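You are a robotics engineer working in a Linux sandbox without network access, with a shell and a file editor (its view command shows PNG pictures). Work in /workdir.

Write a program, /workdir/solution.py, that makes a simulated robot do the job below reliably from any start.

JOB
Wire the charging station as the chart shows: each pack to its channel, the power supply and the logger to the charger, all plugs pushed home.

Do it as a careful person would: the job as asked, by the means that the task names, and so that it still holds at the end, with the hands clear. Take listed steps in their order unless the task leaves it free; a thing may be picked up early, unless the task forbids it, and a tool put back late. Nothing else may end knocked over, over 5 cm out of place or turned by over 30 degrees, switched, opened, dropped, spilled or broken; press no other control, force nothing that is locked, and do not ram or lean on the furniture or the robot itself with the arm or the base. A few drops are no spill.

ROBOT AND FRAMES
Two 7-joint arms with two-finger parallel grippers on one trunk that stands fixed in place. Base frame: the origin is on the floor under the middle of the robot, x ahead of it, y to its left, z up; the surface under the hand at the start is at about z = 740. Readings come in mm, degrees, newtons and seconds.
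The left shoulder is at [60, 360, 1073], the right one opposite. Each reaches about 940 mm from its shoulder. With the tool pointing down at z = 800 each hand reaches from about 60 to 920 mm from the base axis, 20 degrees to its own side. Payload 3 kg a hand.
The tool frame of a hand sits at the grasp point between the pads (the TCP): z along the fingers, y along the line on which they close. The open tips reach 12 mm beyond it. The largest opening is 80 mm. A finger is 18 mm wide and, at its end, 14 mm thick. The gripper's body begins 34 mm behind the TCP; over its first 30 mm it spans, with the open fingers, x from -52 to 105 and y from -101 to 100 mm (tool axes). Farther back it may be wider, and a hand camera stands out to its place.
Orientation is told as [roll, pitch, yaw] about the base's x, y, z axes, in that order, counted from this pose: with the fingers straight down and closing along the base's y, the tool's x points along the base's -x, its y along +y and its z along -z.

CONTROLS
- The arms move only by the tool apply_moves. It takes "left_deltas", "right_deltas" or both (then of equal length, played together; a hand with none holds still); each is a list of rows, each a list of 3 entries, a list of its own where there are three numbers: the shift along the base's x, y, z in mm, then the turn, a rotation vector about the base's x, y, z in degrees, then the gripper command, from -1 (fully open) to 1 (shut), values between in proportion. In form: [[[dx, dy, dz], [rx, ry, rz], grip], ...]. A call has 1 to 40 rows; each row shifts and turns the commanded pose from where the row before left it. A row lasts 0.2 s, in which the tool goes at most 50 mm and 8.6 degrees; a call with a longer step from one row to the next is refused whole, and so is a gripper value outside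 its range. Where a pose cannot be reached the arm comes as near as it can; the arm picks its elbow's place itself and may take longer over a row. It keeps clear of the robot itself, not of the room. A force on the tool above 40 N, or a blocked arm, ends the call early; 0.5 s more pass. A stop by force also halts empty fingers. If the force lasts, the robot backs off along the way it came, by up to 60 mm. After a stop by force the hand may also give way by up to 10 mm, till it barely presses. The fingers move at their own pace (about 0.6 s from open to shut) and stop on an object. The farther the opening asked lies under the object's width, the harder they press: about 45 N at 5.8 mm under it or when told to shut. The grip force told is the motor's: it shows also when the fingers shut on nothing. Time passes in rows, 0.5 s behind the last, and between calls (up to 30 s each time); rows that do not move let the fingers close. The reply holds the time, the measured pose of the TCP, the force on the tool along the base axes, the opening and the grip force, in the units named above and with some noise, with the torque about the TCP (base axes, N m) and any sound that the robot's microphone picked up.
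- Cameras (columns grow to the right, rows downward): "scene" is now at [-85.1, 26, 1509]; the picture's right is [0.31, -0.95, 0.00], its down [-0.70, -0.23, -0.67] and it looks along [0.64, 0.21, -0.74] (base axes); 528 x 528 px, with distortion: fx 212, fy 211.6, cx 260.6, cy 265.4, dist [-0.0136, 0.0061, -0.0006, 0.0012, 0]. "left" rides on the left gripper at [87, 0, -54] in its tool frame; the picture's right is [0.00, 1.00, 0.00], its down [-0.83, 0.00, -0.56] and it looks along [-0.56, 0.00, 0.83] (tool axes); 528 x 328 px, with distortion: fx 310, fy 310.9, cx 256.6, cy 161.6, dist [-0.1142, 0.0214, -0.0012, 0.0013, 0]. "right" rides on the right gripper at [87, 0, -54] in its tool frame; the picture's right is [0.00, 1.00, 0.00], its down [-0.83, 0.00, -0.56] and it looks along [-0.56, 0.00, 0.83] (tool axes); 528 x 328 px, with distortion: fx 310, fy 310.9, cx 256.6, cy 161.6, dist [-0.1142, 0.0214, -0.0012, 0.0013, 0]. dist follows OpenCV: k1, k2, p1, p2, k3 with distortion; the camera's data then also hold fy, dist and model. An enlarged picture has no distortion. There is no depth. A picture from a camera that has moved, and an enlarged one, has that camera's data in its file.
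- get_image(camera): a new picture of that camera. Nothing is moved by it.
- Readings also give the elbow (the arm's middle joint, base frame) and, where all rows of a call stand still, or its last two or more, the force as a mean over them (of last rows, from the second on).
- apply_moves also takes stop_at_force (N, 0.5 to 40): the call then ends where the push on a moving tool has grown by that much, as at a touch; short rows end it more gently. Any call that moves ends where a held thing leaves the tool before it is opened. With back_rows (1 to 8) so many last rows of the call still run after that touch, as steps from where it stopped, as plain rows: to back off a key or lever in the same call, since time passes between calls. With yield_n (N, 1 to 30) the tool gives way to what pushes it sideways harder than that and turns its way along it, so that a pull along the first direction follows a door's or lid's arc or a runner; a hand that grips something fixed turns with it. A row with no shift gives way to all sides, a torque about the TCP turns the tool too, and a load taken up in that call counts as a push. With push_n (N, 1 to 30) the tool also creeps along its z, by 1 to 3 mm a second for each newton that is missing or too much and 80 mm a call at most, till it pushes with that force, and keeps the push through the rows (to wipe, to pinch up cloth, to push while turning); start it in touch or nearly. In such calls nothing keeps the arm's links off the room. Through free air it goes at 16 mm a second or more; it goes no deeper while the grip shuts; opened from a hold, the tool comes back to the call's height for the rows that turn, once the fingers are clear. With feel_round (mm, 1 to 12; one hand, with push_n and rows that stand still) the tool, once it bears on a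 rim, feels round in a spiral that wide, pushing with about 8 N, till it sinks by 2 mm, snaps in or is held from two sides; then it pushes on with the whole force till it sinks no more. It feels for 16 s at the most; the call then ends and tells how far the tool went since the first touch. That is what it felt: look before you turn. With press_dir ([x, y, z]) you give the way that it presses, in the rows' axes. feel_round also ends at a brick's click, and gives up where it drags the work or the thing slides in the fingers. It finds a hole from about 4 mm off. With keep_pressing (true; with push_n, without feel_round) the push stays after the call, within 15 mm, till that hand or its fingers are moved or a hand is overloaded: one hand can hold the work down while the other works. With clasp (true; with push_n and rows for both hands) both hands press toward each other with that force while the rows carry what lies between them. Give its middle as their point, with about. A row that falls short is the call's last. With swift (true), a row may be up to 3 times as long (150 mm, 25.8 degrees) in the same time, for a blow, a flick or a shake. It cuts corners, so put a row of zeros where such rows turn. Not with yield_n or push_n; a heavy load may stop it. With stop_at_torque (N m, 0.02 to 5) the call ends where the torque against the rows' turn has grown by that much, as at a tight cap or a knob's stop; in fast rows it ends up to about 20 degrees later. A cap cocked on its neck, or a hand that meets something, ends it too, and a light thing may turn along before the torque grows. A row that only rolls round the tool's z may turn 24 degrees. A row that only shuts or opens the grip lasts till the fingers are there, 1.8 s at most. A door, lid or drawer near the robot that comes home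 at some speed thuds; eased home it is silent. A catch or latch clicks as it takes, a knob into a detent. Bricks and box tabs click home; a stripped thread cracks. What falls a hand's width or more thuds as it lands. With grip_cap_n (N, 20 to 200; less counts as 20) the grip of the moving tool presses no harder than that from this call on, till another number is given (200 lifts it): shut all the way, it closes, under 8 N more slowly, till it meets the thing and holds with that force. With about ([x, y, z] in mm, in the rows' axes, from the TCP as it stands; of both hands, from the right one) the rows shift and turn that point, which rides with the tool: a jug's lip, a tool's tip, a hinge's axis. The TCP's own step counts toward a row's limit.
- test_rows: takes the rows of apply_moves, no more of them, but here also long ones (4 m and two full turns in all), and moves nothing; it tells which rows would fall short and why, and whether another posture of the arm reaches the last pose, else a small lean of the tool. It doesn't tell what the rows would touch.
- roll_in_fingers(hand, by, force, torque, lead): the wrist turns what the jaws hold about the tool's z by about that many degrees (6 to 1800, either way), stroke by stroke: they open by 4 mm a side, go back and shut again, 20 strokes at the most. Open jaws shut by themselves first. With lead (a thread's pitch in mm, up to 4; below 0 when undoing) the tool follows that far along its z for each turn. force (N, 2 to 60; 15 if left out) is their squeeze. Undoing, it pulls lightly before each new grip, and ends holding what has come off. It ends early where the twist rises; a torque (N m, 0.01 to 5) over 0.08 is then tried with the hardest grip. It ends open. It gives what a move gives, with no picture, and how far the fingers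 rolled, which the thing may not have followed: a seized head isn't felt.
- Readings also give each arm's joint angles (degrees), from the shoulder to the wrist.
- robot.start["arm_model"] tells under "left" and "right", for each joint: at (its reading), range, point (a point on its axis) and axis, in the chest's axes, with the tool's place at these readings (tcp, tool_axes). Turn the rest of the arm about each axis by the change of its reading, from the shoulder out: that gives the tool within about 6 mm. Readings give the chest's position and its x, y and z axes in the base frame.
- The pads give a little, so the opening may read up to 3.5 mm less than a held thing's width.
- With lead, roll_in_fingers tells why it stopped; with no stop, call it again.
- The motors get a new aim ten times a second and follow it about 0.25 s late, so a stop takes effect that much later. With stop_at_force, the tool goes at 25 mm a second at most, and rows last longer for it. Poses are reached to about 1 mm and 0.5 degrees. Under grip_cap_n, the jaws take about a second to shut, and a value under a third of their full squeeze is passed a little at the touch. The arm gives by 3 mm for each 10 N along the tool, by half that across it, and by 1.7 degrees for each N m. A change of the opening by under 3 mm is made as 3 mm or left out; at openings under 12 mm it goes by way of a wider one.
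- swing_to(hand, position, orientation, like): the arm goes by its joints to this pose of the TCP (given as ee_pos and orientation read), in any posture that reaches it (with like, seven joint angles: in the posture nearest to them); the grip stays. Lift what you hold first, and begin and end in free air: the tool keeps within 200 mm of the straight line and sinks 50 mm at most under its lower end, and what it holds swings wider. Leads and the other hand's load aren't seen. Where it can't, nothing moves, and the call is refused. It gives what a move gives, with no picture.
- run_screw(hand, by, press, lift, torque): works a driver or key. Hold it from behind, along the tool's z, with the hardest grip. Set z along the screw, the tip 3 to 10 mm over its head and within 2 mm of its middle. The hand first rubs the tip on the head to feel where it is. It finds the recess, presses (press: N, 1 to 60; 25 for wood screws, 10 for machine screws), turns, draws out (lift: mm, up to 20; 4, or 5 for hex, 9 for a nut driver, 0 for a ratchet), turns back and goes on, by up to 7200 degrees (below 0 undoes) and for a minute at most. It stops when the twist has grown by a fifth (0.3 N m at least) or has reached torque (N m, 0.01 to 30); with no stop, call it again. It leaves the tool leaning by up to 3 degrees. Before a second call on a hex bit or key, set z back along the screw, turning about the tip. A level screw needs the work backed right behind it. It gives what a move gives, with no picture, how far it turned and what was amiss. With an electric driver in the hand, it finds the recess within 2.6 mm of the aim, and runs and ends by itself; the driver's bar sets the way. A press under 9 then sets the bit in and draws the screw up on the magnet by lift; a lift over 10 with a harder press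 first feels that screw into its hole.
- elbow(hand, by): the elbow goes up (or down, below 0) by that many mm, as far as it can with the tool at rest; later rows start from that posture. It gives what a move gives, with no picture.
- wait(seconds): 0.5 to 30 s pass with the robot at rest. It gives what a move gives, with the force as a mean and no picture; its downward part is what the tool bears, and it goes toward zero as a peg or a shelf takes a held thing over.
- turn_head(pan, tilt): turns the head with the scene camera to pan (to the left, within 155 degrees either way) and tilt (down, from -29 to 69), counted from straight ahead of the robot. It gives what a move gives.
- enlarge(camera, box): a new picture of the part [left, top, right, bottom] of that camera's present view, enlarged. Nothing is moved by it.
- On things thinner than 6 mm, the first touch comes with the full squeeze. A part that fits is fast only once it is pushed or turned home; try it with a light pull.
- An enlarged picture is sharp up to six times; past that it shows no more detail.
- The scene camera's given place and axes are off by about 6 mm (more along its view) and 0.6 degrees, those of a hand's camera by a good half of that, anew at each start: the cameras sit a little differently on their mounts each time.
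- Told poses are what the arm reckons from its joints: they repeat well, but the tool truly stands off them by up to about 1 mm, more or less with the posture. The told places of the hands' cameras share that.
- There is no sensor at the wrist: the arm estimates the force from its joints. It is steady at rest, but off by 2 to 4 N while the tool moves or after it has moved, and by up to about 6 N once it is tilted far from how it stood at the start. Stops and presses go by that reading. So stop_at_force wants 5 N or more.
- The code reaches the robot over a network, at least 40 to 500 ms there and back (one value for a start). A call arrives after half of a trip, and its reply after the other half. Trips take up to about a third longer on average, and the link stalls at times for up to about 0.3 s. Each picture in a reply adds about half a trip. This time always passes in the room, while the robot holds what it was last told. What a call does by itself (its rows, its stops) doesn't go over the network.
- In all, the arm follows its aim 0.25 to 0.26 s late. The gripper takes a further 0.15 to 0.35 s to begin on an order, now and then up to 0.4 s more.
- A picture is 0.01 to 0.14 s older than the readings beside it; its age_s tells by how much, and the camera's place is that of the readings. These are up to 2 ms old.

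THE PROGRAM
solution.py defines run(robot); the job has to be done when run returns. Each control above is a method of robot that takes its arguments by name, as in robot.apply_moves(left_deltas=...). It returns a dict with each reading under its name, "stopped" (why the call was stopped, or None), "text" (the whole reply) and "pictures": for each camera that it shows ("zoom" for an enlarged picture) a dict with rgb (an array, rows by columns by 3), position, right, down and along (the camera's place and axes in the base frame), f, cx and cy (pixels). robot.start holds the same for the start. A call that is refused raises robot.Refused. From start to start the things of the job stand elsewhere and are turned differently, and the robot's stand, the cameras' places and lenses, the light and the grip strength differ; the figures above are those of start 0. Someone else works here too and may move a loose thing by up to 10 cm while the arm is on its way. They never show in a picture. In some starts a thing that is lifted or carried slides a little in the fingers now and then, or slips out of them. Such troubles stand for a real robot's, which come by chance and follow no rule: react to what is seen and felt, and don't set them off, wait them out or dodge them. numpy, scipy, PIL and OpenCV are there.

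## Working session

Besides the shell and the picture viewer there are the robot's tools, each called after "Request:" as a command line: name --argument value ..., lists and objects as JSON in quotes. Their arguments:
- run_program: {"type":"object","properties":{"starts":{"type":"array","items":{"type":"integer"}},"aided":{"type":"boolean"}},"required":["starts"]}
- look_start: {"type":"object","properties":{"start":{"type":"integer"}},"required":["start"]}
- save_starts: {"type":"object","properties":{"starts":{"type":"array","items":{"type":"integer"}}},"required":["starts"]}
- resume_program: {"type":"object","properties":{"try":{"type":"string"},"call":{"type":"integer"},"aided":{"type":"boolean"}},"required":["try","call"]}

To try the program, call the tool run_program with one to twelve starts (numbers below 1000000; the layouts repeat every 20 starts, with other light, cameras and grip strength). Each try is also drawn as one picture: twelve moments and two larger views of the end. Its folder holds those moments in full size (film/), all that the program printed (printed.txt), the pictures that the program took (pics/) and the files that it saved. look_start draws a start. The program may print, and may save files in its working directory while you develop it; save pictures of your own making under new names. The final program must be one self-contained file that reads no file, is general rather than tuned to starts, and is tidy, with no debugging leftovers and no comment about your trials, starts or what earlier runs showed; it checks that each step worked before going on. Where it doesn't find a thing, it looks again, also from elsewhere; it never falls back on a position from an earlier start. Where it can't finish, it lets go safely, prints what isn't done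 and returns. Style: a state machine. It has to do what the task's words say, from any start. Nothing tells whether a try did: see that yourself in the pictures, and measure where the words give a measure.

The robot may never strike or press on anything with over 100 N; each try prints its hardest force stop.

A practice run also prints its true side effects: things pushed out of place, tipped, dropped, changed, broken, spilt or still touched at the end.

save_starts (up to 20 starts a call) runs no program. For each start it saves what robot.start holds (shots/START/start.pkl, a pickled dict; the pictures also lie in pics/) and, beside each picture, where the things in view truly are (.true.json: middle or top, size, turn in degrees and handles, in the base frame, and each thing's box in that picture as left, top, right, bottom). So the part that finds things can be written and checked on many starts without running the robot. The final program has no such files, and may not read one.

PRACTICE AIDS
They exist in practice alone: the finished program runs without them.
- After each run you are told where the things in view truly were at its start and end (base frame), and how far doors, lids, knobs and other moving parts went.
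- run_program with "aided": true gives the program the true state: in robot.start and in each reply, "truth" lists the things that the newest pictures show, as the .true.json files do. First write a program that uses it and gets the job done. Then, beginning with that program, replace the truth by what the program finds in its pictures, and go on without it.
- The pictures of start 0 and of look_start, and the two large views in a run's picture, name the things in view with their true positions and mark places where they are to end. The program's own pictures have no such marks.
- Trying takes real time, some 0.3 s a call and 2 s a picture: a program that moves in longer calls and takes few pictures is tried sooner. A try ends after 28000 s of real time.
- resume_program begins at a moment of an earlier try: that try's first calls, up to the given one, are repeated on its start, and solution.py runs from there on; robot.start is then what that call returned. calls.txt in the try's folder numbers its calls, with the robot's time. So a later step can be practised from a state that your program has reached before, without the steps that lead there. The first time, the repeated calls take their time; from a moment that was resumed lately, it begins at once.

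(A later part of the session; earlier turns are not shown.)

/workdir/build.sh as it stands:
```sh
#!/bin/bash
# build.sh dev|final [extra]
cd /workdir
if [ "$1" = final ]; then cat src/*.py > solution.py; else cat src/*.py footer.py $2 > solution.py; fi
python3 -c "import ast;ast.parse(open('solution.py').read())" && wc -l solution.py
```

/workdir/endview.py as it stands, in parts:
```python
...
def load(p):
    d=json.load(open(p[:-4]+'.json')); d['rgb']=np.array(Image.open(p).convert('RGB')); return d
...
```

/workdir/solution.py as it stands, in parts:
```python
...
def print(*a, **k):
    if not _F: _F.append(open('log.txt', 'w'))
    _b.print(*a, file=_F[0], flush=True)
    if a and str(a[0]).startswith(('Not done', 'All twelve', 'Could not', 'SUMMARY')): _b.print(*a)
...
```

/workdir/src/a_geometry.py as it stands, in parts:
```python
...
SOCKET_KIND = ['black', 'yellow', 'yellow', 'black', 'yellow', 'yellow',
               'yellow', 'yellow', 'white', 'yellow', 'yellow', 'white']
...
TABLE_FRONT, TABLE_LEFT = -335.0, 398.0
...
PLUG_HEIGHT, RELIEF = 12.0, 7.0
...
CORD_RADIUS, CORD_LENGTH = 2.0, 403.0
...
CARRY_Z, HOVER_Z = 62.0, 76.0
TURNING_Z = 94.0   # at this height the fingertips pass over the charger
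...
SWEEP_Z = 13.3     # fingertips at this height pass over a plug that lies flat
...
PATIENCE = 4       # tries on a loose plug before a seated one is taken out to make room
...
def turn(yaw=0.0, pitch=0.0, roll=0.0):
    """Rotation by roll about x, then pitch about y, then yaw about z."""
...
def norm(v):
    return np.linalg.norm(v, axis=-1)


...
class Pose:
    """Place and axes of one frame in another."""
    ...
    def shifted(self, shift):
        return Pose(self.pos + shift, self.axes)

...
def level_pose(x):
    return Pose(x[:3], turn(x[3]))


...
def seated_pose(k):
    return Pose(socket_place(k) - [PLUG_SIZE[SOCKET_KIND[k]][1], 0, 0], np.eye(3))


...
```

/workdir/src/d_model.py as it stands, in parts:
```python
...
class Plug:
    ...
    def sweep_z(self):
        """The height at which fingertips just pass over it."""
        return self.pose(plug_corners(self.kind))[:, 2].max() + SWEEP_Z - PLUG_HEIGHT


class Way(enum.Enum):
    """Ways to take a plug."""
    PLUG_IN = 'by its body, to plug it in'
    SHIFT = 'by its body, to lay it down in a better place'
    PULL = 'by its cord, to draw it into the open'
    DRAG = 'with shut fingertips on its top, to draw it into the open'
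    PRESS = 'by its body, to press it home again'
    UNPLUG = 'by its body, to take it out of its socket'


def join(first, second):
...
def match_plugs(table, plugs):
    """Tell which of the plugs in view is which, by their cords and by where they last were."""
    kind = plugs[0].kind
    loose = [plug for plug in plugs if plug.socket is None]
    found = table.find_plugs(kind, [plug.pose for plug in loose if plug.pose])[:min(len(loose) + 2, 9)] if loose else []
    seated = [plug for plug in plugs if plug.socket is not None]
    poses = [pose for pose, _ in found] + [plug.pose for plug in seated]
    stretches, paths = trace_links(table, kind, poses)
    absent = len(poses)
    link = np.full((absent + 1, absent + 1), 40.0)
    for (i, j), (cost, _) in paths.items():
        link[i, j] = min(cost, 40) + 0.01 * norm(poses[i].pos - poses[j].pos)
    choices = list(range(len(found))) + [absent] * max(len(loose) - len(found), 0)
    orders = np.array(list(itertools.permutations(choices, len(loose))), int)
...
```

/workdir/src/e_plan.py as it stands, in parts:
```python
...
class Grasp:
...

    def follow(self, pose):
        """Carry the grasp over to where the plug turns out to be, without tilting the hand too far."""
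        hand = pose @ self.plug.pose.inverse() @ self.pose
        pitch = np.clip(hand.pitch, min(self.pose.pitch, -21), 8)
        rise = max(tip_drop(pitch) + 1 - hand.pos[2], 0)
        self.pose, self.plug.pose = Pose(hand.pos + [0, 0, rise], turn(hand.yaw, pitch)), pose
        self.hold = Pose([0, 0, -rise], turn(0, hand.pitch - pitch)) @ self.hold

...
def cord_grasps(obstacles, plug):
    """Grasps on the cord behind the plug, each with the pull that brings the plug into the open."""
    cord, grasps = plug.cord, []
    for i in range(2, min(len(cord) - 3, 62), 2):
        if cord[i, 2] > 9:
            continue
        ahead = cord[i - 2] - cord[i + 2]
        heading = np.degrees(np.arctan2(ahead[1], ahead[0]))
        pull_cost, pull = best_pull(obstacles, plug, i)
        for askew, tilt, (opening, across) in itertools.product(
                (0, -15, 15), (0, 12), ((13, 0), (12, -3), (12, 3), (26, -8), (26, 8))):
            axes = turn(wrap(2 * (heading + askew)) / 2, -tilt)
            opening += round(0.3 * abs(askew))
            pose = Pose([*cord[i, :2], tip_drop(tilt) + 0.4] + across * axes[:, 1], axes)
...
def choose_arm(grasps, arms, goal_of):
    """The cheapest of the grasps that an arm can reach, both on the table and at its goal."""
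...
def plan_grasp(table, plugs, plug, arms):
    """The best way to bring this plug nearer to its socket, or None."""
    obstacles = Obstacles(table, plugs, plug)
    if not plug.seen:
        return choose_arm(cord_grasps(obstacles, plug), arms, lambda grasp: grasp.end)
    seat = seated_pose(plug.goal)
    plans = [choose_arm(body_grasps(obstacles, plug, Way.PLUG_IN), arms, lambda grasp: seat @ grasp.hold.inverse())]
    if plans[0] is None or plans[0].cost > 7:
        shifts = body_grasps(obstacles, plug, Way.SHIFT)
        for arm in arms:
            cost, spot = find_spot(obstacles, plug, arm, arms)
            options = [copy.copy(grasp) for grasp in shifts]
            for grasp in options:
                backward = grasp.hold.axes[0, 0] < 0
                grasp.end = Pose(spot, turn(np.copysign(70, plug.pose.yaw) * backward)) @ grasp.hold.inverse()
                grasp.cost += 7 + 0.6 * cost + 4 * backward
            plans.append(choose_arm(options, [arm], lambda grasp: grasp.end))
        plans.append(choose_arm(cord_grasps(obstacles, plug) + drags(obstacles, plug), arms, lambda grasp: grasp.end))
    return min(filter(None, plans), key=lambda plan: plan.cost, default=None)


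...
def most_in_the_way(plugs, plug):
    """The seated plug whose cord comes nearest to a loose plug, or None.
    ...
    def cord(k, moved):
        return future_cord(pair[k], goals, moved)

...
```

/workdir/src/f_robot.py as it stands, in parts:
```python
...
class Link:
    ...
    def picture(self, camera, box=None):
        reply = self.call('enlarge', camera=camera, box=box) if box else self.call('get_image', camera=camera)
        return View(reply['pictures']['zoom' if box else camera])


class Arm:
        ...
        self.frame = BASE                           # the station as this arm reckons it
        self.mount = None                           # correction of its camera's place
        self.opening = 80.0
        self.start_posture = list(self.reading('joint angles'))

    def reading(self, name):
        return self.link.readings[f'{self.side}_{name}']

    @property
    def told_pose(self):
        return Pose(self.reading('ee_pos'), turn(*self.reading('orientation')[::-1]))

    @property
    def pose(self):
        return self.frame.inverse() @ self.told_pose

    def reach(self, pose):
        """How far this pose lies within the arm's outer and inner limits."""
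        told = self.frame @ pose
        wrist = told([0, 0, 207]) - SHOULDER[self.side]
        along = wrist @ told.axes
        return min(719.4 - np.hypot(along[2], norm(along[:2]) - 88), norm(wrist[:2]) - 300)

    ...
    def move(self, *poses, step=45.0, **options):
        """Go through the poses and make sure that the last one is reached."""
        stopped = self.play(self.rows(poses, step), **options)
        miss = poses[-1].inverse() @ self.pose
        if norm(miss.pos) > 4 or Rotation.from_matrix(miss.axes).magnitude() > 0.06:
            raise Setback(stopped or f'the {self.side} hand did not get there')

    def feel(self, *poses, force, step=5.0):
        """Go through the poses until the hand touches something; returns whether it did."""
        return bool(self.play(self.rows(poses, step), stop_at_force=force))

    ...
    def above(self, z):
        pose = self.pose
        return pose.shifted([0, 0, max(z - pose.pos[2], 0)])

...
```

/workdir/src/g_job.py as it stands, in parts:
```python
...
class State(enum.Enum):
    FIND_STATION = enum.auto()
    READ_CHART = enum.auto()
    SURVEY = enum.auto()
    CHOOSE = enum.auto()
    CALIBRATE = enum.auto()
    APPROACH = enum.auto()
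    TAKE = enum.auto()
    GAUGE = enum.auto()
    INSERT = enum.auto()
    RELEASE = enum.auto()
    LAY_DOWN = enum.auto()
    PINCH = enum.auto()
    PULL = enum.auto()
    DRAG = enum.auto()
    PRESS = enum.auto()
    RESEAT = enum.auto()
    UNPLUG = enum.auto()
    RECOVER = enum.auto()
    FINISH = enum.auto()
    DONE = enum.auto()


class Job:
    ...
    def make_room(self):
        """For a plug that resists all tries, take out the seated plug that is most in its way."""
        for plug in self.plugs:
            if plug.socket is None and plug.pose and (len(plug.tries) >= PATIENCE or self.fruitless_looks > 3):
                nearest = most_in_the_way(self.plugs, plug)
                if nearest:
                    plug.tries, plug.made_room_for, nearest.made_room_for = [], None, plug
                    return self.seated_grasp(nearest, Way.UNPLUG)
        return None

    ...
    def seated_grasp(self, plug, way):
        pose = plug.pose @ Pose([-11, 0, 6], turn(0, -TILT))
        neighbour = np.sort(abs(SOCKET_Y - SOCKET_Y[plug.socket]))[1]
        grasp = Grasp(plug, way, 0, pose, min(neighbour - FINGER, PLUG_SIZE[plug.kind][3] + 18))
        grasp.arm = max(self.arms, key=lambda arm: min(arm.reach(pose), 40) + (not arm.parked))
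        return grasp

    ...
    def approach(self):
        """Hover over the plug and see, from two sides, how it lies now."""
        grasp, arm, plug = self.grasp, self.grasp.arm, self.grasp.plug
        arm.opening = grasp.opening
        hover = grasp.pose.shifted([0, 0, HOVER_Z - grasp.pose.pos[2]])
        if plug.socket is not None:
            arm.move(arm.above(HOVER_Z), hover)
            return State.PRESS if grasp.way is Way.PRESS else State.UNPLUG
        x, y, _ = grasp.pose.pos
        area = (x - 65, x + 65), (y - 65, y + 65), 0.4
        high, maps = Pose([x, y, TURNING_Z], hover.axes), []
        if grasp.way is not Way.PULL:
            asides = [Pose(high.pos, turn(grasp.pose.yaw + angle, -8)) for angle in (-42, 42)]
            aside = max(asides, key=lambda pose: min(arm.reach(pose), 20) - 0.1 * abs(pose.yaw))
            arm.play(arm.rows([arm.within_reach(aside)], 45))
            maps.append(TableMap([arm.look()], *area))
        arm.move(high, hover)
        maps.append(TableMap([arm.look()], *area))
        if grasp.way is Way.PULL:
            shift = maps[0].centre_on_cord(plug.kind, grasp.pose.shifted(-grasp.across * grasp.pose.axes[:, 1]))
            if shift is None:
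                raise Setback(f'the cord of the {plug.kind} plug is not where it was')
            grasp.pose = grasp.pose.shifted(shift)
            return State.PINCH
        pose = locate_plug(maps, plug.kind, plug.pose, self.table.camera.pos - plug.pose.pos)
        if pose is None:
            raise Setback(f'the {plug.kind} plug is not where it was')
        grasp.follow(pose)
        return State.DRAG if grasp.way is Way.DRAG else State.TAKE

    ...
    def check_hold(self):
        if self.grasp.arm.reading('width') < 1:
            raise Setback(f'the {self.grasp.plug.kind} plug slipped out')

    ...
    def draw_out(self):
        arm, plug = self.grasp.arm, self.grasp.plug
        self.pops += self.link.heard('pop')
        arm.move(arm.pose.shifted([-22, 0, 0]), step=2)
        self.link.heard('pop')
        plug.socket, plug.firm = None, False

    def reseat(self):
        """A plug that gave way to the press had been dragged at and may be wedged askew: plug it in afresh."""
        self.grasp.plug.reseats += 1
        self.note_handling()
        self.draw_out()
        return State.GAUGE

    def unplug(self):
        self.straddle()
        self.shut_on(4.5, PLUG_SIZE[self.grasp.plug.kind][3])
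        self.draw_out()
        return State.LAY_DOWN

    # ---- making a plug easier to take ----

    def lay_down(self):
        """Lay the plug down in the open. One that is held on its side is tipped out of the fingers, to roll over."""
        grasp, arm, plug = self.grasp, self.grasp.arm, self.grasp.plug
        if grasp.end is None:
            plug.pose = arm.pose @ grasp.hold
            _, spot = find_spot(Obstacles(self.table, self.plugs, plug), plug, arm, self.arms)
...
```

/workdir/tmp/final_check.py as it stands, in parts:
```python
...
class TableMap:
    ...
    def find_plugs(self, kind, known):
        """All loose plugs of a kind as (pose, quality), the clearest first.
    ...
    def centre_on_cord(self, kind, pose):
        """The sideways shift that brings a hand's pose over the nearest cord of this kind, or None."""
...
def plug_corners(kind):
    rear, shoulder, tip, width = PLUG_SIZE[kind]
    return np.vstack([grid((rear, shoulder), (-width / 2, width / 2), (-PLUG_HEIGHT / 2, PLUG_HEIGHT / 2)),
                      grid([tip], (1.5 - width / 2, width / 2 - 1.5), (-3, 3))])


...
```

```bash
cd /workdir && cp old/sol_042_final.py solution.py && python3 - <<'E'
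import cv2,numpy as np,glob
fs=sorted(glob.glob('runs/043_start198/pics/*.png')); print([f.split('/')[-1] for f in fs])
z=[f for f in fs if 'zoom' in f][-4:]; l=[f for f in fs if 'left' in f][-4:]
cols=[np.vstack([cv2.resize(cv2.imread(a),(480,480)),cv2.resize(cv2.imread(b),(480,298))]) for a,b in zip(z,l)]
cv2.imwrite('tmp/m.png',np.hstack(cols))
E
grep -h "^   c.* J " runs/0[23]*/log.txt 2>/dev/null | awk '{for(i=1;i<=NF;i++) if($i=="J") print $(i+4)}' | sort -n | uniq -c | tail -14; grep -h "passed its limit\|force on the tool" runs/03*/log.txt | cut -c1-220 | tail -20
```

```text
['368_zoom.png', '369_left.png', '370_scene.png', '372_zoom.png', '373_left.png', '374_scene.png', '376_zoom.png', '377_left.png', '378_scene.png', '380_zoom.png', '381_left.png', '382_scene.png']
     37 157
     30 158
      9 159
     13 160
      4 161
      6 162
      8 163
     20 164
      5 165
     18 166
      4 167
      4 168
      8 169
      8 170
   c562 t1228.8 r n25 [ -19.4 -100.    39. ] y-0 p-14.5 w 16.4 F [-0.8, -0.3, 0.2] J 33 51 -1 90 -15 28 46 {'stop_at_force': 26} stopped in row 10 (right hand): the force on the tool changed by as much as was asked; the 
   c569 t1240.1 r n26 [-20.  -59.6  38.4] y0 p-14.8 w 16.4 F [-5.6, -4.1, 1.6] J 36 54 -1 83 -15 32 47 {'stop_at_force': 26} stopped in row 10 (right hand): the force on the tool changed by as much as was asked; the ['st
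   c576 t1252.2 r n26 [-20.2 -19.8  38.2] y0 p-14.8 w 16.4 F [-1.7, -1.0, -3.0] J 39 59 -1 74 -14 36 49 {'stop_at_force': 26} stopped in row 11 (right hand): the force on the tool changed by as much as was asked; the ['s
   c585 t1272.1 l n26 [-20.4  19.9  37.8] y-0 p-15.1 w 16.4 F [-1.9, 0.5, -0.8] J 19 41 -1 111 -16 14 34 {'stop_at_force': 26} stopped in row 10 (left hand): the force on the tool changed by as much as was asked; the  ['
   c592 t1283.6 l n25 [-18.5 100.3  39. ] y-0 p-14.6 w 11.3 F [-5.3, 0.0, -0.7] J 11 38 0 116 -15 12 25 {'stop_at_force': 26} stopped in row 10 (left hand): the force on the tool changed by as much as was asked; the  ['s
   c599 t1295.5 l n26 [-19.8 165.1  37.9] y-0 p-14.6 w 16.4 F [-3.9, 0.1, 1.5] J 3 37 2 119 -14 10 18 {'stop_at_force': 26} stopped in row 11 (left hand): the force on the tool changed by as much as was asked; the  ['sto
   c606 t1307.9 l n25 [-20.2 224.9  38.2] y-0 p-14.6 w 16.4 F [-3.4, 0.9, 1.2] J -4 37 4 120 -12 9 10 {'stop_at_force': 26} stopped in row 10 (left hand): the force on the tool changed by as much as was asked; the  ['sto
   c613 t1321.1 l n25 [-16.8 295.1  36.6] y-0 p-14.6 w 10.9 F [0.2, -0.7, 0.6] J -13 38 6 118 -11 10 2 {'stop_at_force': 26} stopped in row 13 (left hand): the force on the tool changed by as much as was asked; the  ['st
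   c618 t1334.8 l n29 [-15.8 295.3  37. ] y-0 p-10.6 w 10.9 F [-1.9, -1.0, -3.5] J -13 38 7 116 -9 16 0 {'stop_at_force': 24} stopped in row 23 (left hand): the force on the tool changed by as much as was asked; the  ['h
   c629 t1355.4 r n25 [ -20.  -294.7   38. ] y0 p-15.0 w 16.4 F [-2.5, -0.9, -0.5] J 22 40 -6 113 -7 13 25 {'stop_at_force': 26} stopped in row 10 (right hand): the force on the tool changed by as much as was asked; the 
   c636 t1367.2 r n26 [ -20.2 -224.8   37.8] y-0 p-14.6 w 16.4 F [-3.9, -0.9, -1.1] J 29 43 -6 107 -7 17 32 {'stop_at_force': 26} stopped in row 11 (right hand): the force on the tool changed by as much as was asked; the
   c643 t1379.5 r n25 [ -18.9 -164.4   38. ] y0 p-14.6 w 16.4 F [-4.3, -1.2, 0.2] J 34 46 -7 100 -7 22 36 {'stop_at_force': 26} stopped in row 11 (right hand): the force on the tool changed by as much as was asked; the [
   c650 t1391.5 r n26 [-19.1 -99.8  37.6] y-0 p-14.7 w 16.4 F [-2.0, -2.4, -1.7] J 38 51 -7 90 -7 27 41 {'stop_at_force': 26} stopped in row 10 (right hand): the force on the tool changed by as much as was asked; the ['s
   c657 t1402.7 r n26 [-20.2 -59.6  38.5] y-0 p-14.6 w 16.4 F [-3.0, -2.8, -1.0] J 41 54 -7 84 -7 31 43 {'stop_at_force': 26} stopped in row 11 (right hand): the force on the tool changed by as much as was asked; the ['s
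   c664 t1414.0 r n26 [-20.1 -19.8  38.1] y0 p-14.8 w 16.4 F [-1.3, -2.1, 0.0] J 43 59 -7 75 -7 36 45 {'stop_at_force': 26} stopped in row 9 (right hand): the force on the tool changed by as much as was asked; the  ['sto
   c673 t1435.5 l n25 [-20.4  19.7  37.4] y-0 p-15.0 w 16.4 F [-1.8, 0.6, 0.6] J 15 41 3 111 -24 16 40 {'stop_at_force': 26} stopped in row 10 (left hand): the force on the tool changed by as much as was asked; the  ['st
   c680 t1447.3 l n26 [-20.   60.3  38.2] y-0 p-14.6 w 16.4 F [-2.4, 0.0, 1.1] J 11 40 3 113 -23 14 35 {'stop_at_force': 26} stopped in row 10 (left hand): the force on the tool changed by as much as was asked; the  ['st
   c687 t1459.2 l n25 [-18.9  99.8  38.8] y0 p-14.7 w 11.3 F [-5.2, 0.0, 2.9] J 8 38 3 116 -22 12 31 {'stop_at_force': 26} stopped in row 11 (left hand): the force on the tool changed by as much as was asked; the  ['stop
   c694 t1471.4 l n25 [-20.7 165.2  38.2] y-0 p-14.5 w 16.4 F [-3.5, 0.6, 2.3] J 0 37 4 118 -21 11 23 {'stop_at_force': 26} stopped in row 10 (left hand): the force on the tool changed by as much as was asked; the  ['sto
   c701 t1483.6 l n25 [-18.9 224.7  38.2] y0 p-14.4 w 16.4 F [-3.1, 0.9, 1.3] J -7 37 6 119 -19 10 16 {'stop_at_force': 26} stopped in row 11 (left hand): the force on the tool changed by as much as was asked; the  ['sto
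```

View /workdir/tmp/m.png

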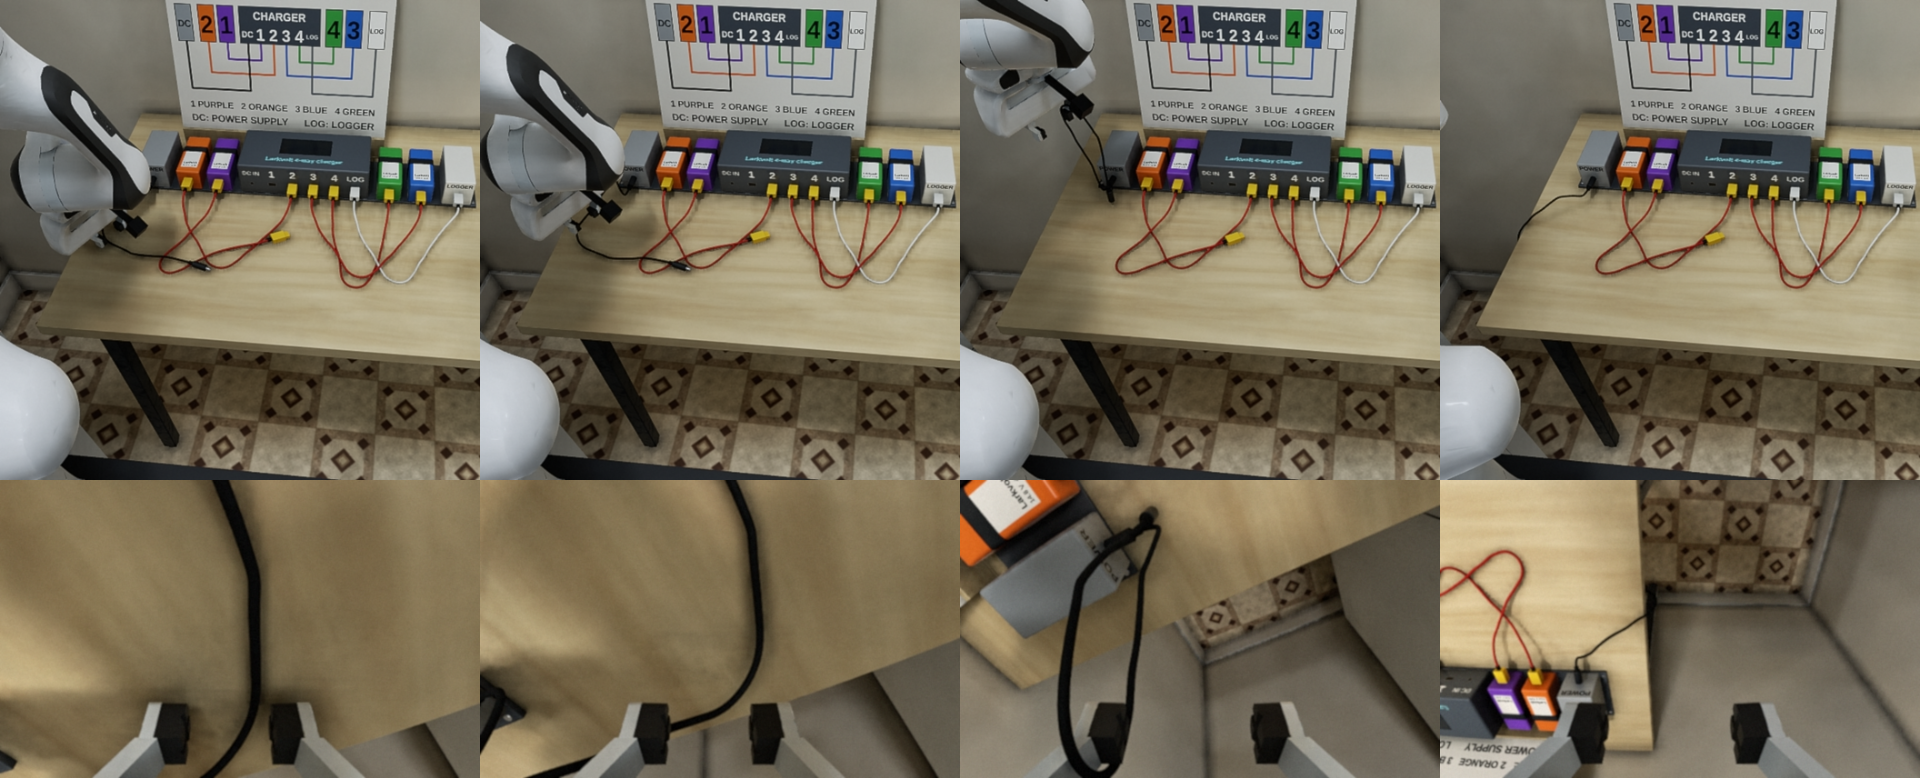

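```bash
cd /workdir && python3 - <<'E'
import re
def sub(f,a,b):
    s=open(f).read(); assert s.count(a)==1,(f,a,s.count(a)); open(f,'w').write(s.replace(a,b))
sub('src/d_model.py',"""    UNPLUG = 'by its body, to take it out of its socket'
""","""    UNPLUG = 'by its body, to take it out of its socket'
    HAUL = 'by its body, to take it out and haul its lost mate back by the cord'
""")
sub('src/d_model.py',"""    found = table.find_plugs(kind, [plug.pose for plug in loose if plug.pose])[:min(len(loose) + 2, 9)] if loose else []
""","""    found = table.find_plugs(kind, [plug.pose for plug in loose if plug.pose]) if loose else []
    found = [(pose, quality) for pose, quality in found if any(plug.may_lie_at(pose) for plug in loose)]
    found = found[:min(len(loose) + 2, 9)]
""")
sub('src/d_model.py',"""        return self.pose(plug_corners(self.kind))[:, 2].max() + SWEEP_Z - PLUG_HEIGHT
""","""        return self.pose(plug_corners(self.kind))[:, 2].max() + SWEEP_Z - PLUG_HEIGHT

    def may_lie_at(self, pose):
        \"\"\"Whether its cord is long enough for that.\"\"\"
        return self.mate.socket is None or norm(pose.pos - self.mate.pose.pos) < CORD_LENGTH + 70
""")
sub('src/e_plan.py',"""    def follow(self, pose):
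""","""    @property
    def over_cord(self):
        return self.pose.shifted(-self.across * self.pose.axes[:, 1])

    def follow(self, pose):
""")
sub('src/e_plan.py',"""        if cord[i, 2] > 9:
""","""        if cord[i, 2] > 9 or cord[i, 1] > TABLE_LEFT:
""")
sub('src/e_plan.py',"""        return choose_arm(cord_grasps(obstacles, plug), arms, lambda grasp: grasp.end)
""","""        shown = [grasp for grasp in cord_grasps(obstacles, plug) if table.centre_on_cord(plug.kind, grasp.over_cord) is not None]
        return choose_arm(shown, arms, lambda grasp: grasp.end)
""")
sub('src/f_robot.py',"norm(wrist[:2]) - 300)","norm(wrist[:2]) - 312)")
sub('src/g_job.py',"""    UNPLUG = enum.auto()
""","""    UNPLUG = enum.auto()
    HAUL = enum.auto()
""")
sub('src/g_job.py',"""        \"\"\"For a plug that resists all tries, take out the seated plug that is most in its way.\"\"\"
        for plug in self.plugs:
            if plug.socket is None and plug.pose and (len(plug.tries) >= PATIENCE or self.fruitless_looks > 3):
                nearest = most_in_the_way(self.plugs, plug)
""","""        \"\"\"For a plug that resists all tries, take out the seated plug that is most in its way; its mate if it is lost.\"\"\"
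        for plug in self.plugs:
            if plug.socket is None and plug.pose and (len(plug.tries) >= PATIENCE or self.fruitless_looks > 3):
                nearest = most_in_the_way(self.plugs, plug)
                in_vain = any(other.made_room_for is plug for other in self.plugs)
                if not plug.seen and plug.mate.socket is not None and (in_vain or not nearest):
                    plug.tries = []
                    return self.seated_grasp(plug.mate, Way.HAUL)
""")
sub('src/g_job.py',"grasp.pose.shifted(-grasp.across * grasp.pose.axes[:, 1]))","grasp.over_cord)")
sub('src/g_job.py',"""        self.draw_out()
        return State.LAY_DOWN

    # ---- making a plug easier to take ----
""","""        self.draw_out()
        return State.HAUL if self.grasp.way is Way.HAUL else State.LAY_DOWN

    # ---- making a plug easier to take ----

    def haul(self):
        \"\"\"Lift the whole lead by the plug in the hand, and pay it out again over the table.\"\"\"
        arm, plug = self.grasp.arm, self.grasp.plug
        outward = 1 if arm.side == 'left' else -1
        print(f'A {plug.kind} plug is out of sight: hauling it back by its cord.')
        arm.feel(arm.above(CARRY_Z), Pose([-110, outward * 280, CORD_LENGTH + 30], turn()), force=10)
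        self.check_hold()
        arm.move(arm.pose.shifted([-30, 0, -70]), Pose([-190, outward * 90, TURNING_Z], turn()), step=12)
        plug.mate.pose = level_pose([-170, outward * 270, PLUG_HEIGHT / 2, outward * 70])
        return State.LAY_DOWN
""")
E
cat > mk198.py <<'E'
import pickle,numpy as np
def plain(x):
    if isinstance(x,np.ndarray): return x.tolist()
    if isinstance(x,dict): return {k:plain(v) for k,v in x.items()}
    if isinstance(x,(list,tuple)): return [plain(v) for v in x]
    if isinstance(x,np.generic): return x.item()
    return x
s=plain(list(pickle.load(open('runs/045_start198/states.pkl','rb')).values())[0])
print([p['kind'] for p in s['plugs']])
open('x_198.py','w').write('''

_S = %r
def _EXTRA(job):
    s = _S; t = job.link.readings['t']
    P = lambda p: p and Pose(p[0], np.array(p[1]))
    job.frame, job.mount = P(s['frame']), P(s['mount'])
    for a, (f, m) in zip(job.arms, s['arms']): a.frame, a.mount, a.opening = P(f), P(m), a.reading('width')
    for p, k in zip(job.plugs, (2, 4, 1, 5, 10, 6, 9, 7, 11, 8, 0, 3)):
        assert p.kind == SOCKET_KIND[k]
        p.socket, p.goal, p.pose, p.firm = k, k, seated_pose(k), True
        if k == 3: p.socket, p.firm, p.pose, p.handled = None, False, level_pose([-140, 150, 6, -90]), True
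        if k == 4 and t < 700: p.socket, p.firm, p.pose = None, False, level_pose([-116, 39, 6, -56])
    for a, b in ((2, 4), (1, 5), (10, 6), (9, 7), (0, 3), (11, 8)): job.partner.update({a: b, b: a})
    job.scene = job.link.picture('scene')
    state = State.SURVEY
    while state is not State.DONE:
        if state is State.CHOOSE and (job.link.robot.n > 260 or all(p.firm for p in job.plugs)): state = State.FINISH
        try: state = getattr(job, state.name.lower())()
        except Setback as e: print(f'{state.name}: {e}'); state = State.RECOVER
''' % {k:s[k] for k in ('frame','mount','arms')})
E
python3 mk198.py && ./build.sh dev x_198.py && sed -n '/^def level_pose/,/^$/p' src/a_geometry.py
```

```text
['yellow', 'yellow', 'yellow', 'yellow', 'yellow', 'yellow', 'yellow', 'yellow', 'white', 'white', 'black', 'black']
2283 solution.py
def level_pose(x):
    return Pose(x[:3], turn(x[3]))
```

Request:
resume_program --try "042_start198" --call 400

```text
start 198: the program ran to its end; ended at 1046 s after 79 calls; force stops 2, the hardest at 52 N; side effects: none; picture: runs/046_start198/film.png
truly, at the start (base frame, mm): black power lead middle [513.0, 169.0, 744.0]; black power plug middle [627.0, 202.0, 747.0], turned 108.0 degrees; black power plug middle [633.0, 168.0, 746.0], turned 85.0 degrees; red charging lead middle [398.0, 379.0, 742.0]; yellow charging plug middle [521.0, 383.0, 746.0], turned -99.0 degrees; yellow charging plug middle [513.0, 336.0, 746.0], turned -99.0 degrees; red charging lead middle [524.0, 274.0, 743.0]; yellow charging plug middle [628.0, 339.0, 746.0], turned -69.0 degrees; yellow charging plug middle [645.0, 294.0, 746.0], turned -69.0 degrees; red charging lead middle [483.0, -94.0, 745.0];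 yellow charging plug middle [566.0, -5.0, 746.0], turned -56.0 degrees; yellow charging plug middle [598.0, -45.0, 746.0], turned -59.0 degrees; red charging lead middle [511.0, -139.0, 744.0]; yellow charging plug middle [630.0, -170.0, 746.0], turned -117.0 degrees; yellow charging plug middle [609.0, -213.0, 746.0], turned -117.0 degrees; white data lead middle [540.0, 107.0, 744.0]
truly, at the end (base frame, mm): black power lead middle [617.0, 326.0, 774.0]; black power plug middle [692.0, 225.0, 772.0], turned 90.0 degrees; black power plug middle [691.0, 420.0, 771.0], turned -89.0 degrees; red charging lead middle [574.0, 241.0, 755.0]; yellow charging plug middle [691.0, 290.0, 772.0], turned -90.0 degrees; yellow charging plug middle [691.0, 185.0, 772.0], turned -90.0 degrees; red charging lead middle [582.0, 246.0, 753.0]; yellow charging plug middle [691.0, 350.0, 772.0], turned -90.0 degrees; yellow charging plug middle [691.0, 145.0, 771.0], turned -90.0 degrees; red charging lead middle [574.0, 11.0, 753.0]; yellow charging plug middle [691.0, 65.0, 772.0], turned -90.0 degrees; yellow charging plug middle [691.0, -40.0, 772.0], turned -90.0 degrees; red charging lead middle [582.0, 3.0, 758.0]; yellow charging plug middle [691.0, 105.0, 772.0], turned -90.0 degrees; yellow charging plug middle [691.0, -100.0, 772.0], turned -90.0 degrees; white data lead middle [582.0, -64.0, 755.0]
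All twelve plugs are home.
```

```bash
cd /workdir && cp old/sol_042_final.py solution.py; d=$(ls -d runs/046*); cut -c1-200 $d/log.txt | head -150; ls $d
```

```text
SURVEY @c1
   c2 t867.5 l n22 [-341.4  334.7   95.7] y0 p-0.2 w 50.2 F [1.3, 0.2, -1.1] J -11 -5 -9 171 -5 13 -15  stopped in row 2 (left hand): the force on the tool passed its limit at 40 N (the readings ['sto
   c3 t869.7 l n8 [-239.2  444.9  291.7] y0 p-0.0 w 50.2 F [0.1, 1.5, -0.3] J -13 -14 -14 140 -4 54 -25   ['stops so far: 2, the hardest at 52 N']
CHOOSE @c5
    rank 5b>3:0.0
    0a:S2 0b:S4 1a:S1 1b:S5 2a:S10 2b:S6 3a:S9 3b:S7 4a:S11 4b:S8 5a:S0 5b:UNSEEN
SURVEY @c5
CHOOSE @c7
    rank 5b>3:0.0
    0a:S2 0b:S4 1a:S1 1b:S5 2a:S10 2b:S6 3a:S9 3b:S7 4a:S11 4b:S8 5a:S0 5b:UNSEEN
SURVEY @c7
   c8 t878.0 l n9 [-220.9  129.7  299.6] y0 p9.7 w 50.2 F [-1.9, 0.9, -1.2] J 4 -12 10 136 4 66 10   ['stops so far: 2, the hardest at 52 N']
   c10 t880.9 l n10 [-240.   445.9  291.6] y-0 p0.4 w 50.2 F [0.4, 2.1, 0.0] J -13 -14 -15 140 -4 54 -25   ['stops so far: 2, the hardest at 52 N']
CHOOSE @c10
    rank 5b>3:0.0
    0a:S2 0b:S4 1a:S1 1b:S5 2a:S10 2b:S6 3a:S9 3b:S7 4a:S11! 4b:S8! 5a:S0 5b:UNSEEN
SURVEY @c10
   c11 t885.6 r n11 [-220.  -129.4  299.9] y-0 p10.0 w 49.9 F [0.5, -0.7, 0.1] J 17 7 22 114 4 67 37   ['stops so far: 2, the hardest at 52 N']
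   c13 t888.9 r n12 [-260.6 -544.5  291. ] y0 p-0.0 w 49.9 F [0.4, 0.7, 1.7] J -4 -26 -5 151 -3 54 -7   ['stops so far: 2, the hardest at 52 N']
CHOOSE @c13
    rank 5b>3:0.0
    0a:S2 0b:S4 1a:S1 1b:S5 2a:S10 2b:S6 3a:S9 3b:S7 4a:S11 4b:S8 5a:S0 5b:UNSEEN
SURVEY @c13
CHOOSE @c15
    0a:S2 0b:S4 1a:S1 1b:S5 2a:S10 2b:S6 3a:S9 3b:S7 4a:S11 4b:S8 5a:S0 5b:UNSEEN
    -> 5a black HAUL goal 0 left cost 0.0 [-19. 295.  38.] yaw 0 tilt 15 open 30   
APPROACH @c15
   c16 t897.3 l n10 [-18.9 296.   76.5] y0 p-15.1 w 30.0 F [0.1, 2.5, -0.4] J -2 32 -3 121 12 12 -15   ['stops so far: 2, the hardest at 52 N']
UNPLUG @c16
   c17 t898.5 l n3 [-18.8 294.1  56.9] y0 p-15.2 w 30.0 F [1.7, 2.9, 0.1] J -2 35 -2 120 12 10 -16   ['stops so far: 2, the hardest at 52 N']
   c18 t900.9 l n9 [-18.1 295.1  38.4] y0 p-15.1 w 30.0 F [1.1, 3.8, -0.2] J -2 38 -2 119 12 8 -15 {'stop_at_force': 6}  ['stops so far: 2, the hardest at 52 N']
   c19 t902.3 l n2 [-18.2 295.1  38.4] y-0 p-15.1 w 11.3 F [0.6, 3.7, -0.2] J -2 38 -2 119 12 8 -16   ['stops so far: 2, the hardest at 52 N']
   c20 t905.5 l n13 [-39.9 294.8  37.8] y-0 p-15.2 w 11.3 F [1.4, 3.0, -0.9] J -3 35 -1 124 12 6 -17   ['heard: pop', 'stops so far: 2, the hardest at 52 N']
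HAUL @c20
A black plug is out of sight: hauling it back by its cord.
   c21 t914.1 l n40 [-71.6 287.7 233.8] y0 p-7.9 w 11.3 F [1.3, 3.5, -2.1] J 3 8 -8 127 3 38 -8 {'stop_at_force': 10}  ['stops so far: 2, the hardest at 52 N']
   c22 t922.7 l n40 [-107.4  279.8  429.6] y1 p-0.1 w 11.3 F [0.7, 2.3, -0.4] J 4 -5 -8 110 -1 75 -4 {'stop_at_force': 10}  ['stops so far: 2, the hardest at 52 N']
   c23 t923.7 l n2 [-108.5  279.5  434.2] y1 p-0.1 w 11.3 F [0.3, 2.5, -0.6] J 4 -6 -8 110 -1 76 -4 {'stop_at_force': 10}  ['stops so far: 2, the hardest at 52 N']
   c24 t931.5 l n36 [-191.2   88.9   95.9] y0 p-0.0 w 11.3 F [0.9, 0.6, 1.3] J 15 14 3 143 -2 24 20   ['stops so far: 2, the hardest at 52 N']
LAY_DOWN @c24
   c25 t933.8 l n8 [-191.6  189.9   61. ] y-0 p-14.6 w 11.3 F [1.4, 2.5, -0.1] J 12 18 -8 153 -12 -6 16   ['stops so far: 2, the hardest at 52 N']
   c26 t936.6 l n11 [-189.9  189.7   15.2] y0 p-15.0 w 11.3 F [1.9, 1.6, 0.1] J 13 28 -9 150 -10 -14 17 {'stop_at_force': 8}  ['stops so far: 2, the hardest at 52 N']
   c27 t938.0 l n2 [-189.9  189.7   15.2] y0 p-15.0 w 21.1 F [1.8, 1.5, -0.5] J 13 28 -9 150 -10 -14 17   ['stops so far: 2, the hardest at 52 N']
SURVEY @c27
   c28 t939.4 l n4 [-190.3  189.6   56.3] y0 p-15.0 w 21.1 F [1.9, 3.3, -0.6] J 13 20 -9 153 -11 -8 16   ['stops so far: 2, the hardest at 52 N']
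   c29 t942.8 l n14 [-55.2 190.1 199.5] y0 p-0.3 w 50.2 F [1.7, 1.4, -0.9] J -2 16 6 119 -3 45 6   ['stops so far: 2, the hardest at 52 N']
   c30 t945.4 l n10 [-239.8  445.6  291.5] y0 p-0.1 w 50.2 F [3.1, 2.2, 1.1] J -18 -14 -10 140 -3 53 -25   ['stops so far: 2, the hardest at 52 N']
CHOOSE @c32
    rank 5b>3:6.2 5a>0:15.2
    0a:S2 0b:S4 1a:S1 1b:S5 2a:S10 2b:S6 3a:S9 3b:S7 4a:S11 4b:S8 5a:(-182,188,-20) 5b:(-155,327,38)
    -> 5b black PLUG_IN goal 3 left cost 0.0 [-161.1  321.8   14.9] yaw 38 tilt 15 open 24   
APPROACH @c32
   c33 t950.6 l n7 [-161.   321.4   94.1] y-4 p-7.5 w 24.2 F [0.9, 3.5, -0.3] J -8 15 -1 144 8 14 -21   ['stops so far: 2, the hardest at 52 N']
   c35 t953.0 l n8 [-160.8  321.9   76.3] y38 p-15.2 w 24.2 F [0.6, 1.8, -0.5] J 20 21 -26 147 6 2 28   ['stops so far: 2, the hardest at 52 N']
    near black [-154.3  327.2    6. ] 38 shift [0.5 0.5] 0 q 1 
TAKE @c36
   c37 t957.7 l n18 [-160.5  322.9   15.2] y38 p-15.2 w 24.2 F [1.5, 2.4, 4.1] J 10 31 -16 144 8 -6 28 {'stop_at_force': 8}  ['stops so far: 2, the hardest at 52 N']
   c38 t959.1 l n2 [-160.4  322.6   15.2] y38 p-15.2 w 11.0 F [1.6, 1.6, 3.8] J 10 31 -15 144 7 -6 28   ['stops so far: 2, the hardest at 52 N']
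GAUGE @c38
   c39 t962.7 l n15 [-124.6  100.3   61. ] y0 p0.2 w 11.0 F [1.4, 0.7, -2.1] J 18 26 -3 130 4 25 12   ['stops so far: 2, the hardest at 52 N']
    gauge black exp [  5.4   0.  -10.9] 15.0 got [  5.8   0.1 -10.9] 13.9 q 29.6
INSERT @c40
   c41 t966.0 l n10 [-31.  100.2  41.6] y0 p-13.9 w 11.0 F [0.9, 4.0, 0.5] J 20 37 -6 119 1 11 14   ['stops so far: 2, the hardest at 52 N']
   c42 t970.9 l n28 [-14.4 100.1  40.5] y-0 p-13.7 w 11.0 F [0.6, 2.3, -0.3] J 19 39 -6 115 1 13 13 {'stop_at_force': 24} stopped in row 21 (left hand): the force on the tool changed by as much as was
    push black 3 left OK dev [ 1.9  0.2 -0.7]
RELEASE @c42
   c43 t972.2 l n2 [-14.5 100.1  40.6] y-0 p-14.3 w 20.2 F [1.8, 1.9, 0.5] J 18 39 -6 115 1 12 13   ['stops so far: 2, the hardest at 52 N']
   c44 t973.5 l n3 [-18.  100.5  75.9] y-0 p-14.3 w 20.2 F [3.4, 1.1, -0.6] J 19 34 -6 118 1 15 13   ['stops so far: 2, the hardest at 52 N']
SURVEY @c44
   c45 t975.9 l n9 [-18.1 100.3 200.5] y-0 p0.3 w 50.2 F [0.1, 2.4, -0.6] J 16 24 -4 106 2 50 11   ['stops so far: 2, the hardest at 52 N']
   c46 t979.0 l n12 [-240.1  445.7  291.2] y0 p-0.2 w 50.2 F [-0.1, 1.4, -2.3] J -5 -15 -22 140 -6 54 -23   ['stops so far: 2, the hardest at 52 N']
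CHOOSE @c48
    rank 5a>0:13.0
    0a:S2 0b:S4 1a:S1 1b:S5 2a:S10 2b:S6 3a:S9 3b:S7 4a:S11 4b:S8 5a:(-175,169,98) 5b:S3
    -> 5a black SHIFT goal 0 left cost 8.9 [-175.7  175.9   13.7] yaw 98 tilt 5 open 24 [-163.   190.    13.7]  
APPROACH @c48
   c49 t985.0 l n9 [-175.3  175.7   94. ] y56 p-7.9 w 24.0 F [2.8, 1.4, -0.1] J 10 13 -3 145 -20 19 82   ['stops so far: 2, the hardest at 52 N']
   c51 t987.4 l n8 [-175.9  175.8   75.7] y98 p-4.8 w 24.0 F [1.8, 1.3, -0.9] J 14 17 -6 142 -8 22 113   ['stops so far: 2, the hardest at 52 N']
    near black [-173.   169.7    6. ] 100 shift [1.7 0.8] 2 q 1 
TAKE @c52
   c53 t992.2 l n18 [-173.7  176.1   14. ] y99 p-5.1 w 24.0 F [0.8, 0.6, 0.0] J 26 28 -15 139 9 16 103 {'stop_at_force': 8}  ['stops so far: 2, the hardest at 52 N']
   c54 t993.6 l n2 [-173.6  176.1   14. ] y99 p-5.1 w 11.0 F [0.8, 0.8, -0.5] J 26 28 -15 139 9 16 103   ['stops so far: 2, the hardest at 52 N']
LAY_DOWN @c54
   c55 t997.8 l n18 [-162.6  190.5   61.9] y0 p-4.9 w 11.3 F [0.8, 2.4, -0.2] J -2 20 5 143 -10 12 13   ['stops so far: 2, the hardest at 52 N']
   c56 t1000.6 l n11 [-162.5  189.7   14.8] y-0 p-5.3 w 11.3 F [-0.2, 2.3, 0.2] J 2 28 2 141 -12 6 15 {'stop_at_force': 8}  ['stops so far: 2, the hardest at 52 N']
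   c57 t1002.0 l n2 [-162.6  189.7   14.7] y-0 p-5.3 w 21.1 F [-0.2, 2.4, 0.4] J 2 28 2 141 -12 6 15   ['stops so far: 2, the hardest at 52 N']
SURVEY @c57
   c58 t1003.4 l n4 [-163.   189.4   56.6] y-0 p-5.3 w 21.1 F [1.4, 2.3, -1.0] J -1 21 5 144 -10 11 13   ['stops so far: 2, the hardest at 52 N']
   c59 t1006.6 l n13 [-54.8 189.3 199.7] y-0 p0.3 w 50.2 F [0.9, 2.1, -0.8] J -4 16 9 118 -3 46 6   ['stops so far: 2, the hardest at 52 N']
   c60 t1009.4 l n10 [-240.6  446.2  291.2] y0 p-0.2 w 50.2 F [2.2, 1.5, -0.8] J -21 -14 -7 140 -2 53 -26   ['stops so far: 2, the hardest at 52 N']
CHOOSE @c62
    rank 5a>0:2.7
    0a:S2 0b:S4 1a:S1 1b:S5 2a:S10 2b:S6 3a:S9 3b:S7 4a:S11 4b:S8 5a:(-166,191,39) 5b:S3
    -> 5a black PLUG_IN goal 0 left cost 0.6 [-172.2  185.9   14.9] yaw 39 tilt 15 open 18   
APPROACH @c62
   c63 t1015.1 l n9 [-171.3  185.    94.6] y-3 p-7.9 w 18.2 F [3.4, 3.6, 0.3] J -1 13 6 148 -8 11 9   ['stops so far: 2, the hardest at 52 N']
   c65 t1017.6 l n8 [-172.7  186.2   75.9] y39 p-14.9 w 18.2 F [0.8, 3.8, 0.4] J 29 18 -24 147 -30 7 75   ['stops so far: 2, the hardest at 52 N']
    near black [-166.2  190.7    6. ] 38 shift [-0.2 -0.2] -1 q 1 
TAKE @c66
   c67 t1022.3 l n18 [-172.7  185.9   15.1] y38 p-15.2 w 18.2 F [0.4, 2.1, 2.1] J 31 30 -25 144 -30 -3 78 {'stop_at_force': 8}  ['stops so far: 2, the hardest at 52 N']
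   c68 t1023.8 l n2 [-172.7  185.9   15.1] y38 p-15.3 w 11.3 F [0.0, 2.1, 2.7] J 31 30 -26 144 -30 -3 78   ['stops so far: 2, the hardest at 52 N']
GAUGE @c68
   c69 t1026.4 l n10 [-124.9  240.    61.8] y0 p0.2 w 11.3 F [-0.2, 0.1, -1.4] J -16 24 14 133 -14 24 9   ['stops so far: 2, the hardest at 52 N']
    gauge black exp [  5.4   0.  -10.8] 15.0 got [  4.3  -0.7 -12.9] 30.2 q 14.0
INSERT @c70
   c71 t1029.8 l n11 [-32.9 295.3  40.8] y-0 p-30.0 w 11.3 F [1.5, 5.2, -2.0] J -9 39 -1 127 -20 -16 11   ['stops so far: 2, the hardest at 52 N']
   c72 t1033.0 l n28 [-26.  295.9  41.3] y-0 p-29.6 w 11.3 F [-1.7, 2.5, 1.3] J -10 39 -0 126 -20 -15 11 {'stop_at_force': 24} stopped in row 13 (left hand): the force on the tool changed by as much a
   c73 t1038.0 l n10 [-16.5 294.9  37.2] y0 p-27.6 w 11.3 F [-1.5, 2.3, 0.9] J -11 40 1 123 -20 -11 11 {'push_n': 28, 'feel_round': 4} stopped in row 10 (left hand): it sank and bears again, or is hel
    push black 0 left OK dev [ 1.6 -0.8 -4. ]
RELEASE @c73
   c74 t1039.4 l n2 [-16.1 294.7  36.6] y0 p-27.6 w 20.2 F [1.5, 2.3, 0.5] J -10 40 1 123 -20 -11 11   ['stops so far: 2, the hardest at 52 N']
   c75 t1040.7 l n3 [-20.2 295.1  76. ] y0 p-27.6 w 20.2 F [3.4, 0.5, -1.8] J -13 34 4 126 -21 -8 11   ['stops so far: 2, the hardest at 52 N']
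SURVEY @c75
   c76 t1043.5 l n11 [-20.2 294.7 200.2] y0 p-0.0 w 50.2 F [0.4, 1.7, -1.1] J -23 22 19 110 -9 49 1   ['stops so far: 2, the hardest at 52 N']
   c77 t1045.9 l n9 [-240.   445.5  291.5] y-0 p-0.0 w 50.2 F [0.4, 1.7, 1.1] J -36 -14 8 140 2 53 -30   ['stops so far: 2, the hardest at 52 N']
FINISH @c79
All twelve plugs are home.
calls.txt
d005_survey.jpg
d007_survey.jpg
d010_survey.jpg
d013_survey.jpg
d015_survey.jpg
d032_survey.jpg
d036_near.jpg
d040_gauge.jpg
d048_survey.jpg
d052_near.jpg
d062_survey.jpg
d066_near.jpg
d070_gauge.jpg
film
film.png
log.txt
pics
printed.txt
solution.py
states.pkl
```

```bash
cd /workdir && ./build.sh final && diff old/sol_042_final.py solution.py; awk 'length>130' solution.py | wc -l; awk 'length>130' old/sol_042_final.py | wc -l; python3 -m pyflakes solution.py 2>&1 | head
```

```text
2146 solution.py
706a707,710
>     def may_lie_at(self, pose):
>         """Whether its cord is long enough for that."""
>         return self.mate.socket is None or norm(pose.pos - self.mate.pose.pos) < CORD_LENGTH + 70
> 
715a720
>     HAUL = 'by its body, to take it out and haul its lost mate back by the cord'
760c765,767
<     found = table.find_plugs(kind, [plug.pose for plug in loose if plug.pose])[:min(len(loose) + 2, 9)] if loose else []
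---
>     found = table.find_plugs(kind, [plug.pose for plug in loose if plug.pose]) if loose else []
>     found = [(pose, quality) for pose, quality in found if any(plug.may_lie_at(pose) for plug in loose)]
>     found = found[:min(len(loose) + 2, 9)]
990a998,1001
>     @property
>     def over_cord(self):
>         return self.pose.shifted(-self.across * self.pose.axes[:, 1])
> 
1129c1140
<         if cord[i, 2] > 9:
---
>         if cord[i, 2] > 9 or cord[i, 1] > TABLE_LEFT:
1212c1223,1224
<         return choose_arm(cord_grasps(obstacles, plug), arms, lambda grasp: grasp.end)
---
>         shown = [grasp for grasp in cord_grasps(obstacles, plug) if table.centre_on_cord(plug.kind, grasp.over_cord) is not None]
>         return choose_arm(shown, arms, lambda grasp: grasp.end)
1509c1521
<         return min(719.4 - np.hypot(along[2], norm(along[:2]) - 88), norm(wrist[:2]) - 300)
---
>         return min(719.4 - np.hypot(along[2], norm(along[:2]) - 88), norm(wrist[:2]) - 312)
1605a1618
>     HAUL = enum.auto()
1790c1803
<         """For a plug that resists all tries, take out the seated plug that is most in its way."""
---
>         """For a plug that resists all tries, take out the seated plug that is most in its way; its mate if it is lost."""
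1793a1807,1810
>                 in_vain = any(other.made_room_for is plug for other in self.plugs)
>                 if not plug.seen and plug.mate.socket is not None and (in_vain or not nearest):
>                     plug.tries = []
>                     return self.seated_grasp(plug.mate, Way.HAUL)
1831c1848
<             shift = maps[0].centre_on_cord(plug.kind, grasp.pose.shifted(-grasp.across * grasp.pose.axes[:, 1]))
---
>             shift = maps[0].centre_on_cord(plug.kind, grasp.over_cord)
2034c2051
<         return State.LAY_DOWN
---
>         return State.HAUL if self.grasp.way is Way.HAUL else State.LAY_DOWN
2036a2054,2064
> 
>     def haul(self):
>         """Lift the whole lead by the plug in the hand, and pay it out again over the table."""
>         arm, plug = self.grasp.arm, self.grasp.plug
>         outward = 1 if arm.side == 'left' else -1
>         print(f'A {plug.kind} plug is out of sight: hauling it back by its cord.')
>         arm.feel(arm.above(CARRY_Z), Pose([-110, outward * 280, CORD_LENGTH + 30], turn()), force=10)
>         self.check_hold()
>         arm.move(arm.pose.shifted([-30, 0, -70]), Pose([-190, outward * 90, TURNING_Z], turn()), step=12)
>         plug.mate.pose = level_pose([-170, outward * 270, PLUG_HEIGHT / 2, outward * 70])
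>         return State.LAY_DOWN
0
0
python3.13: No module named pyflakes
```

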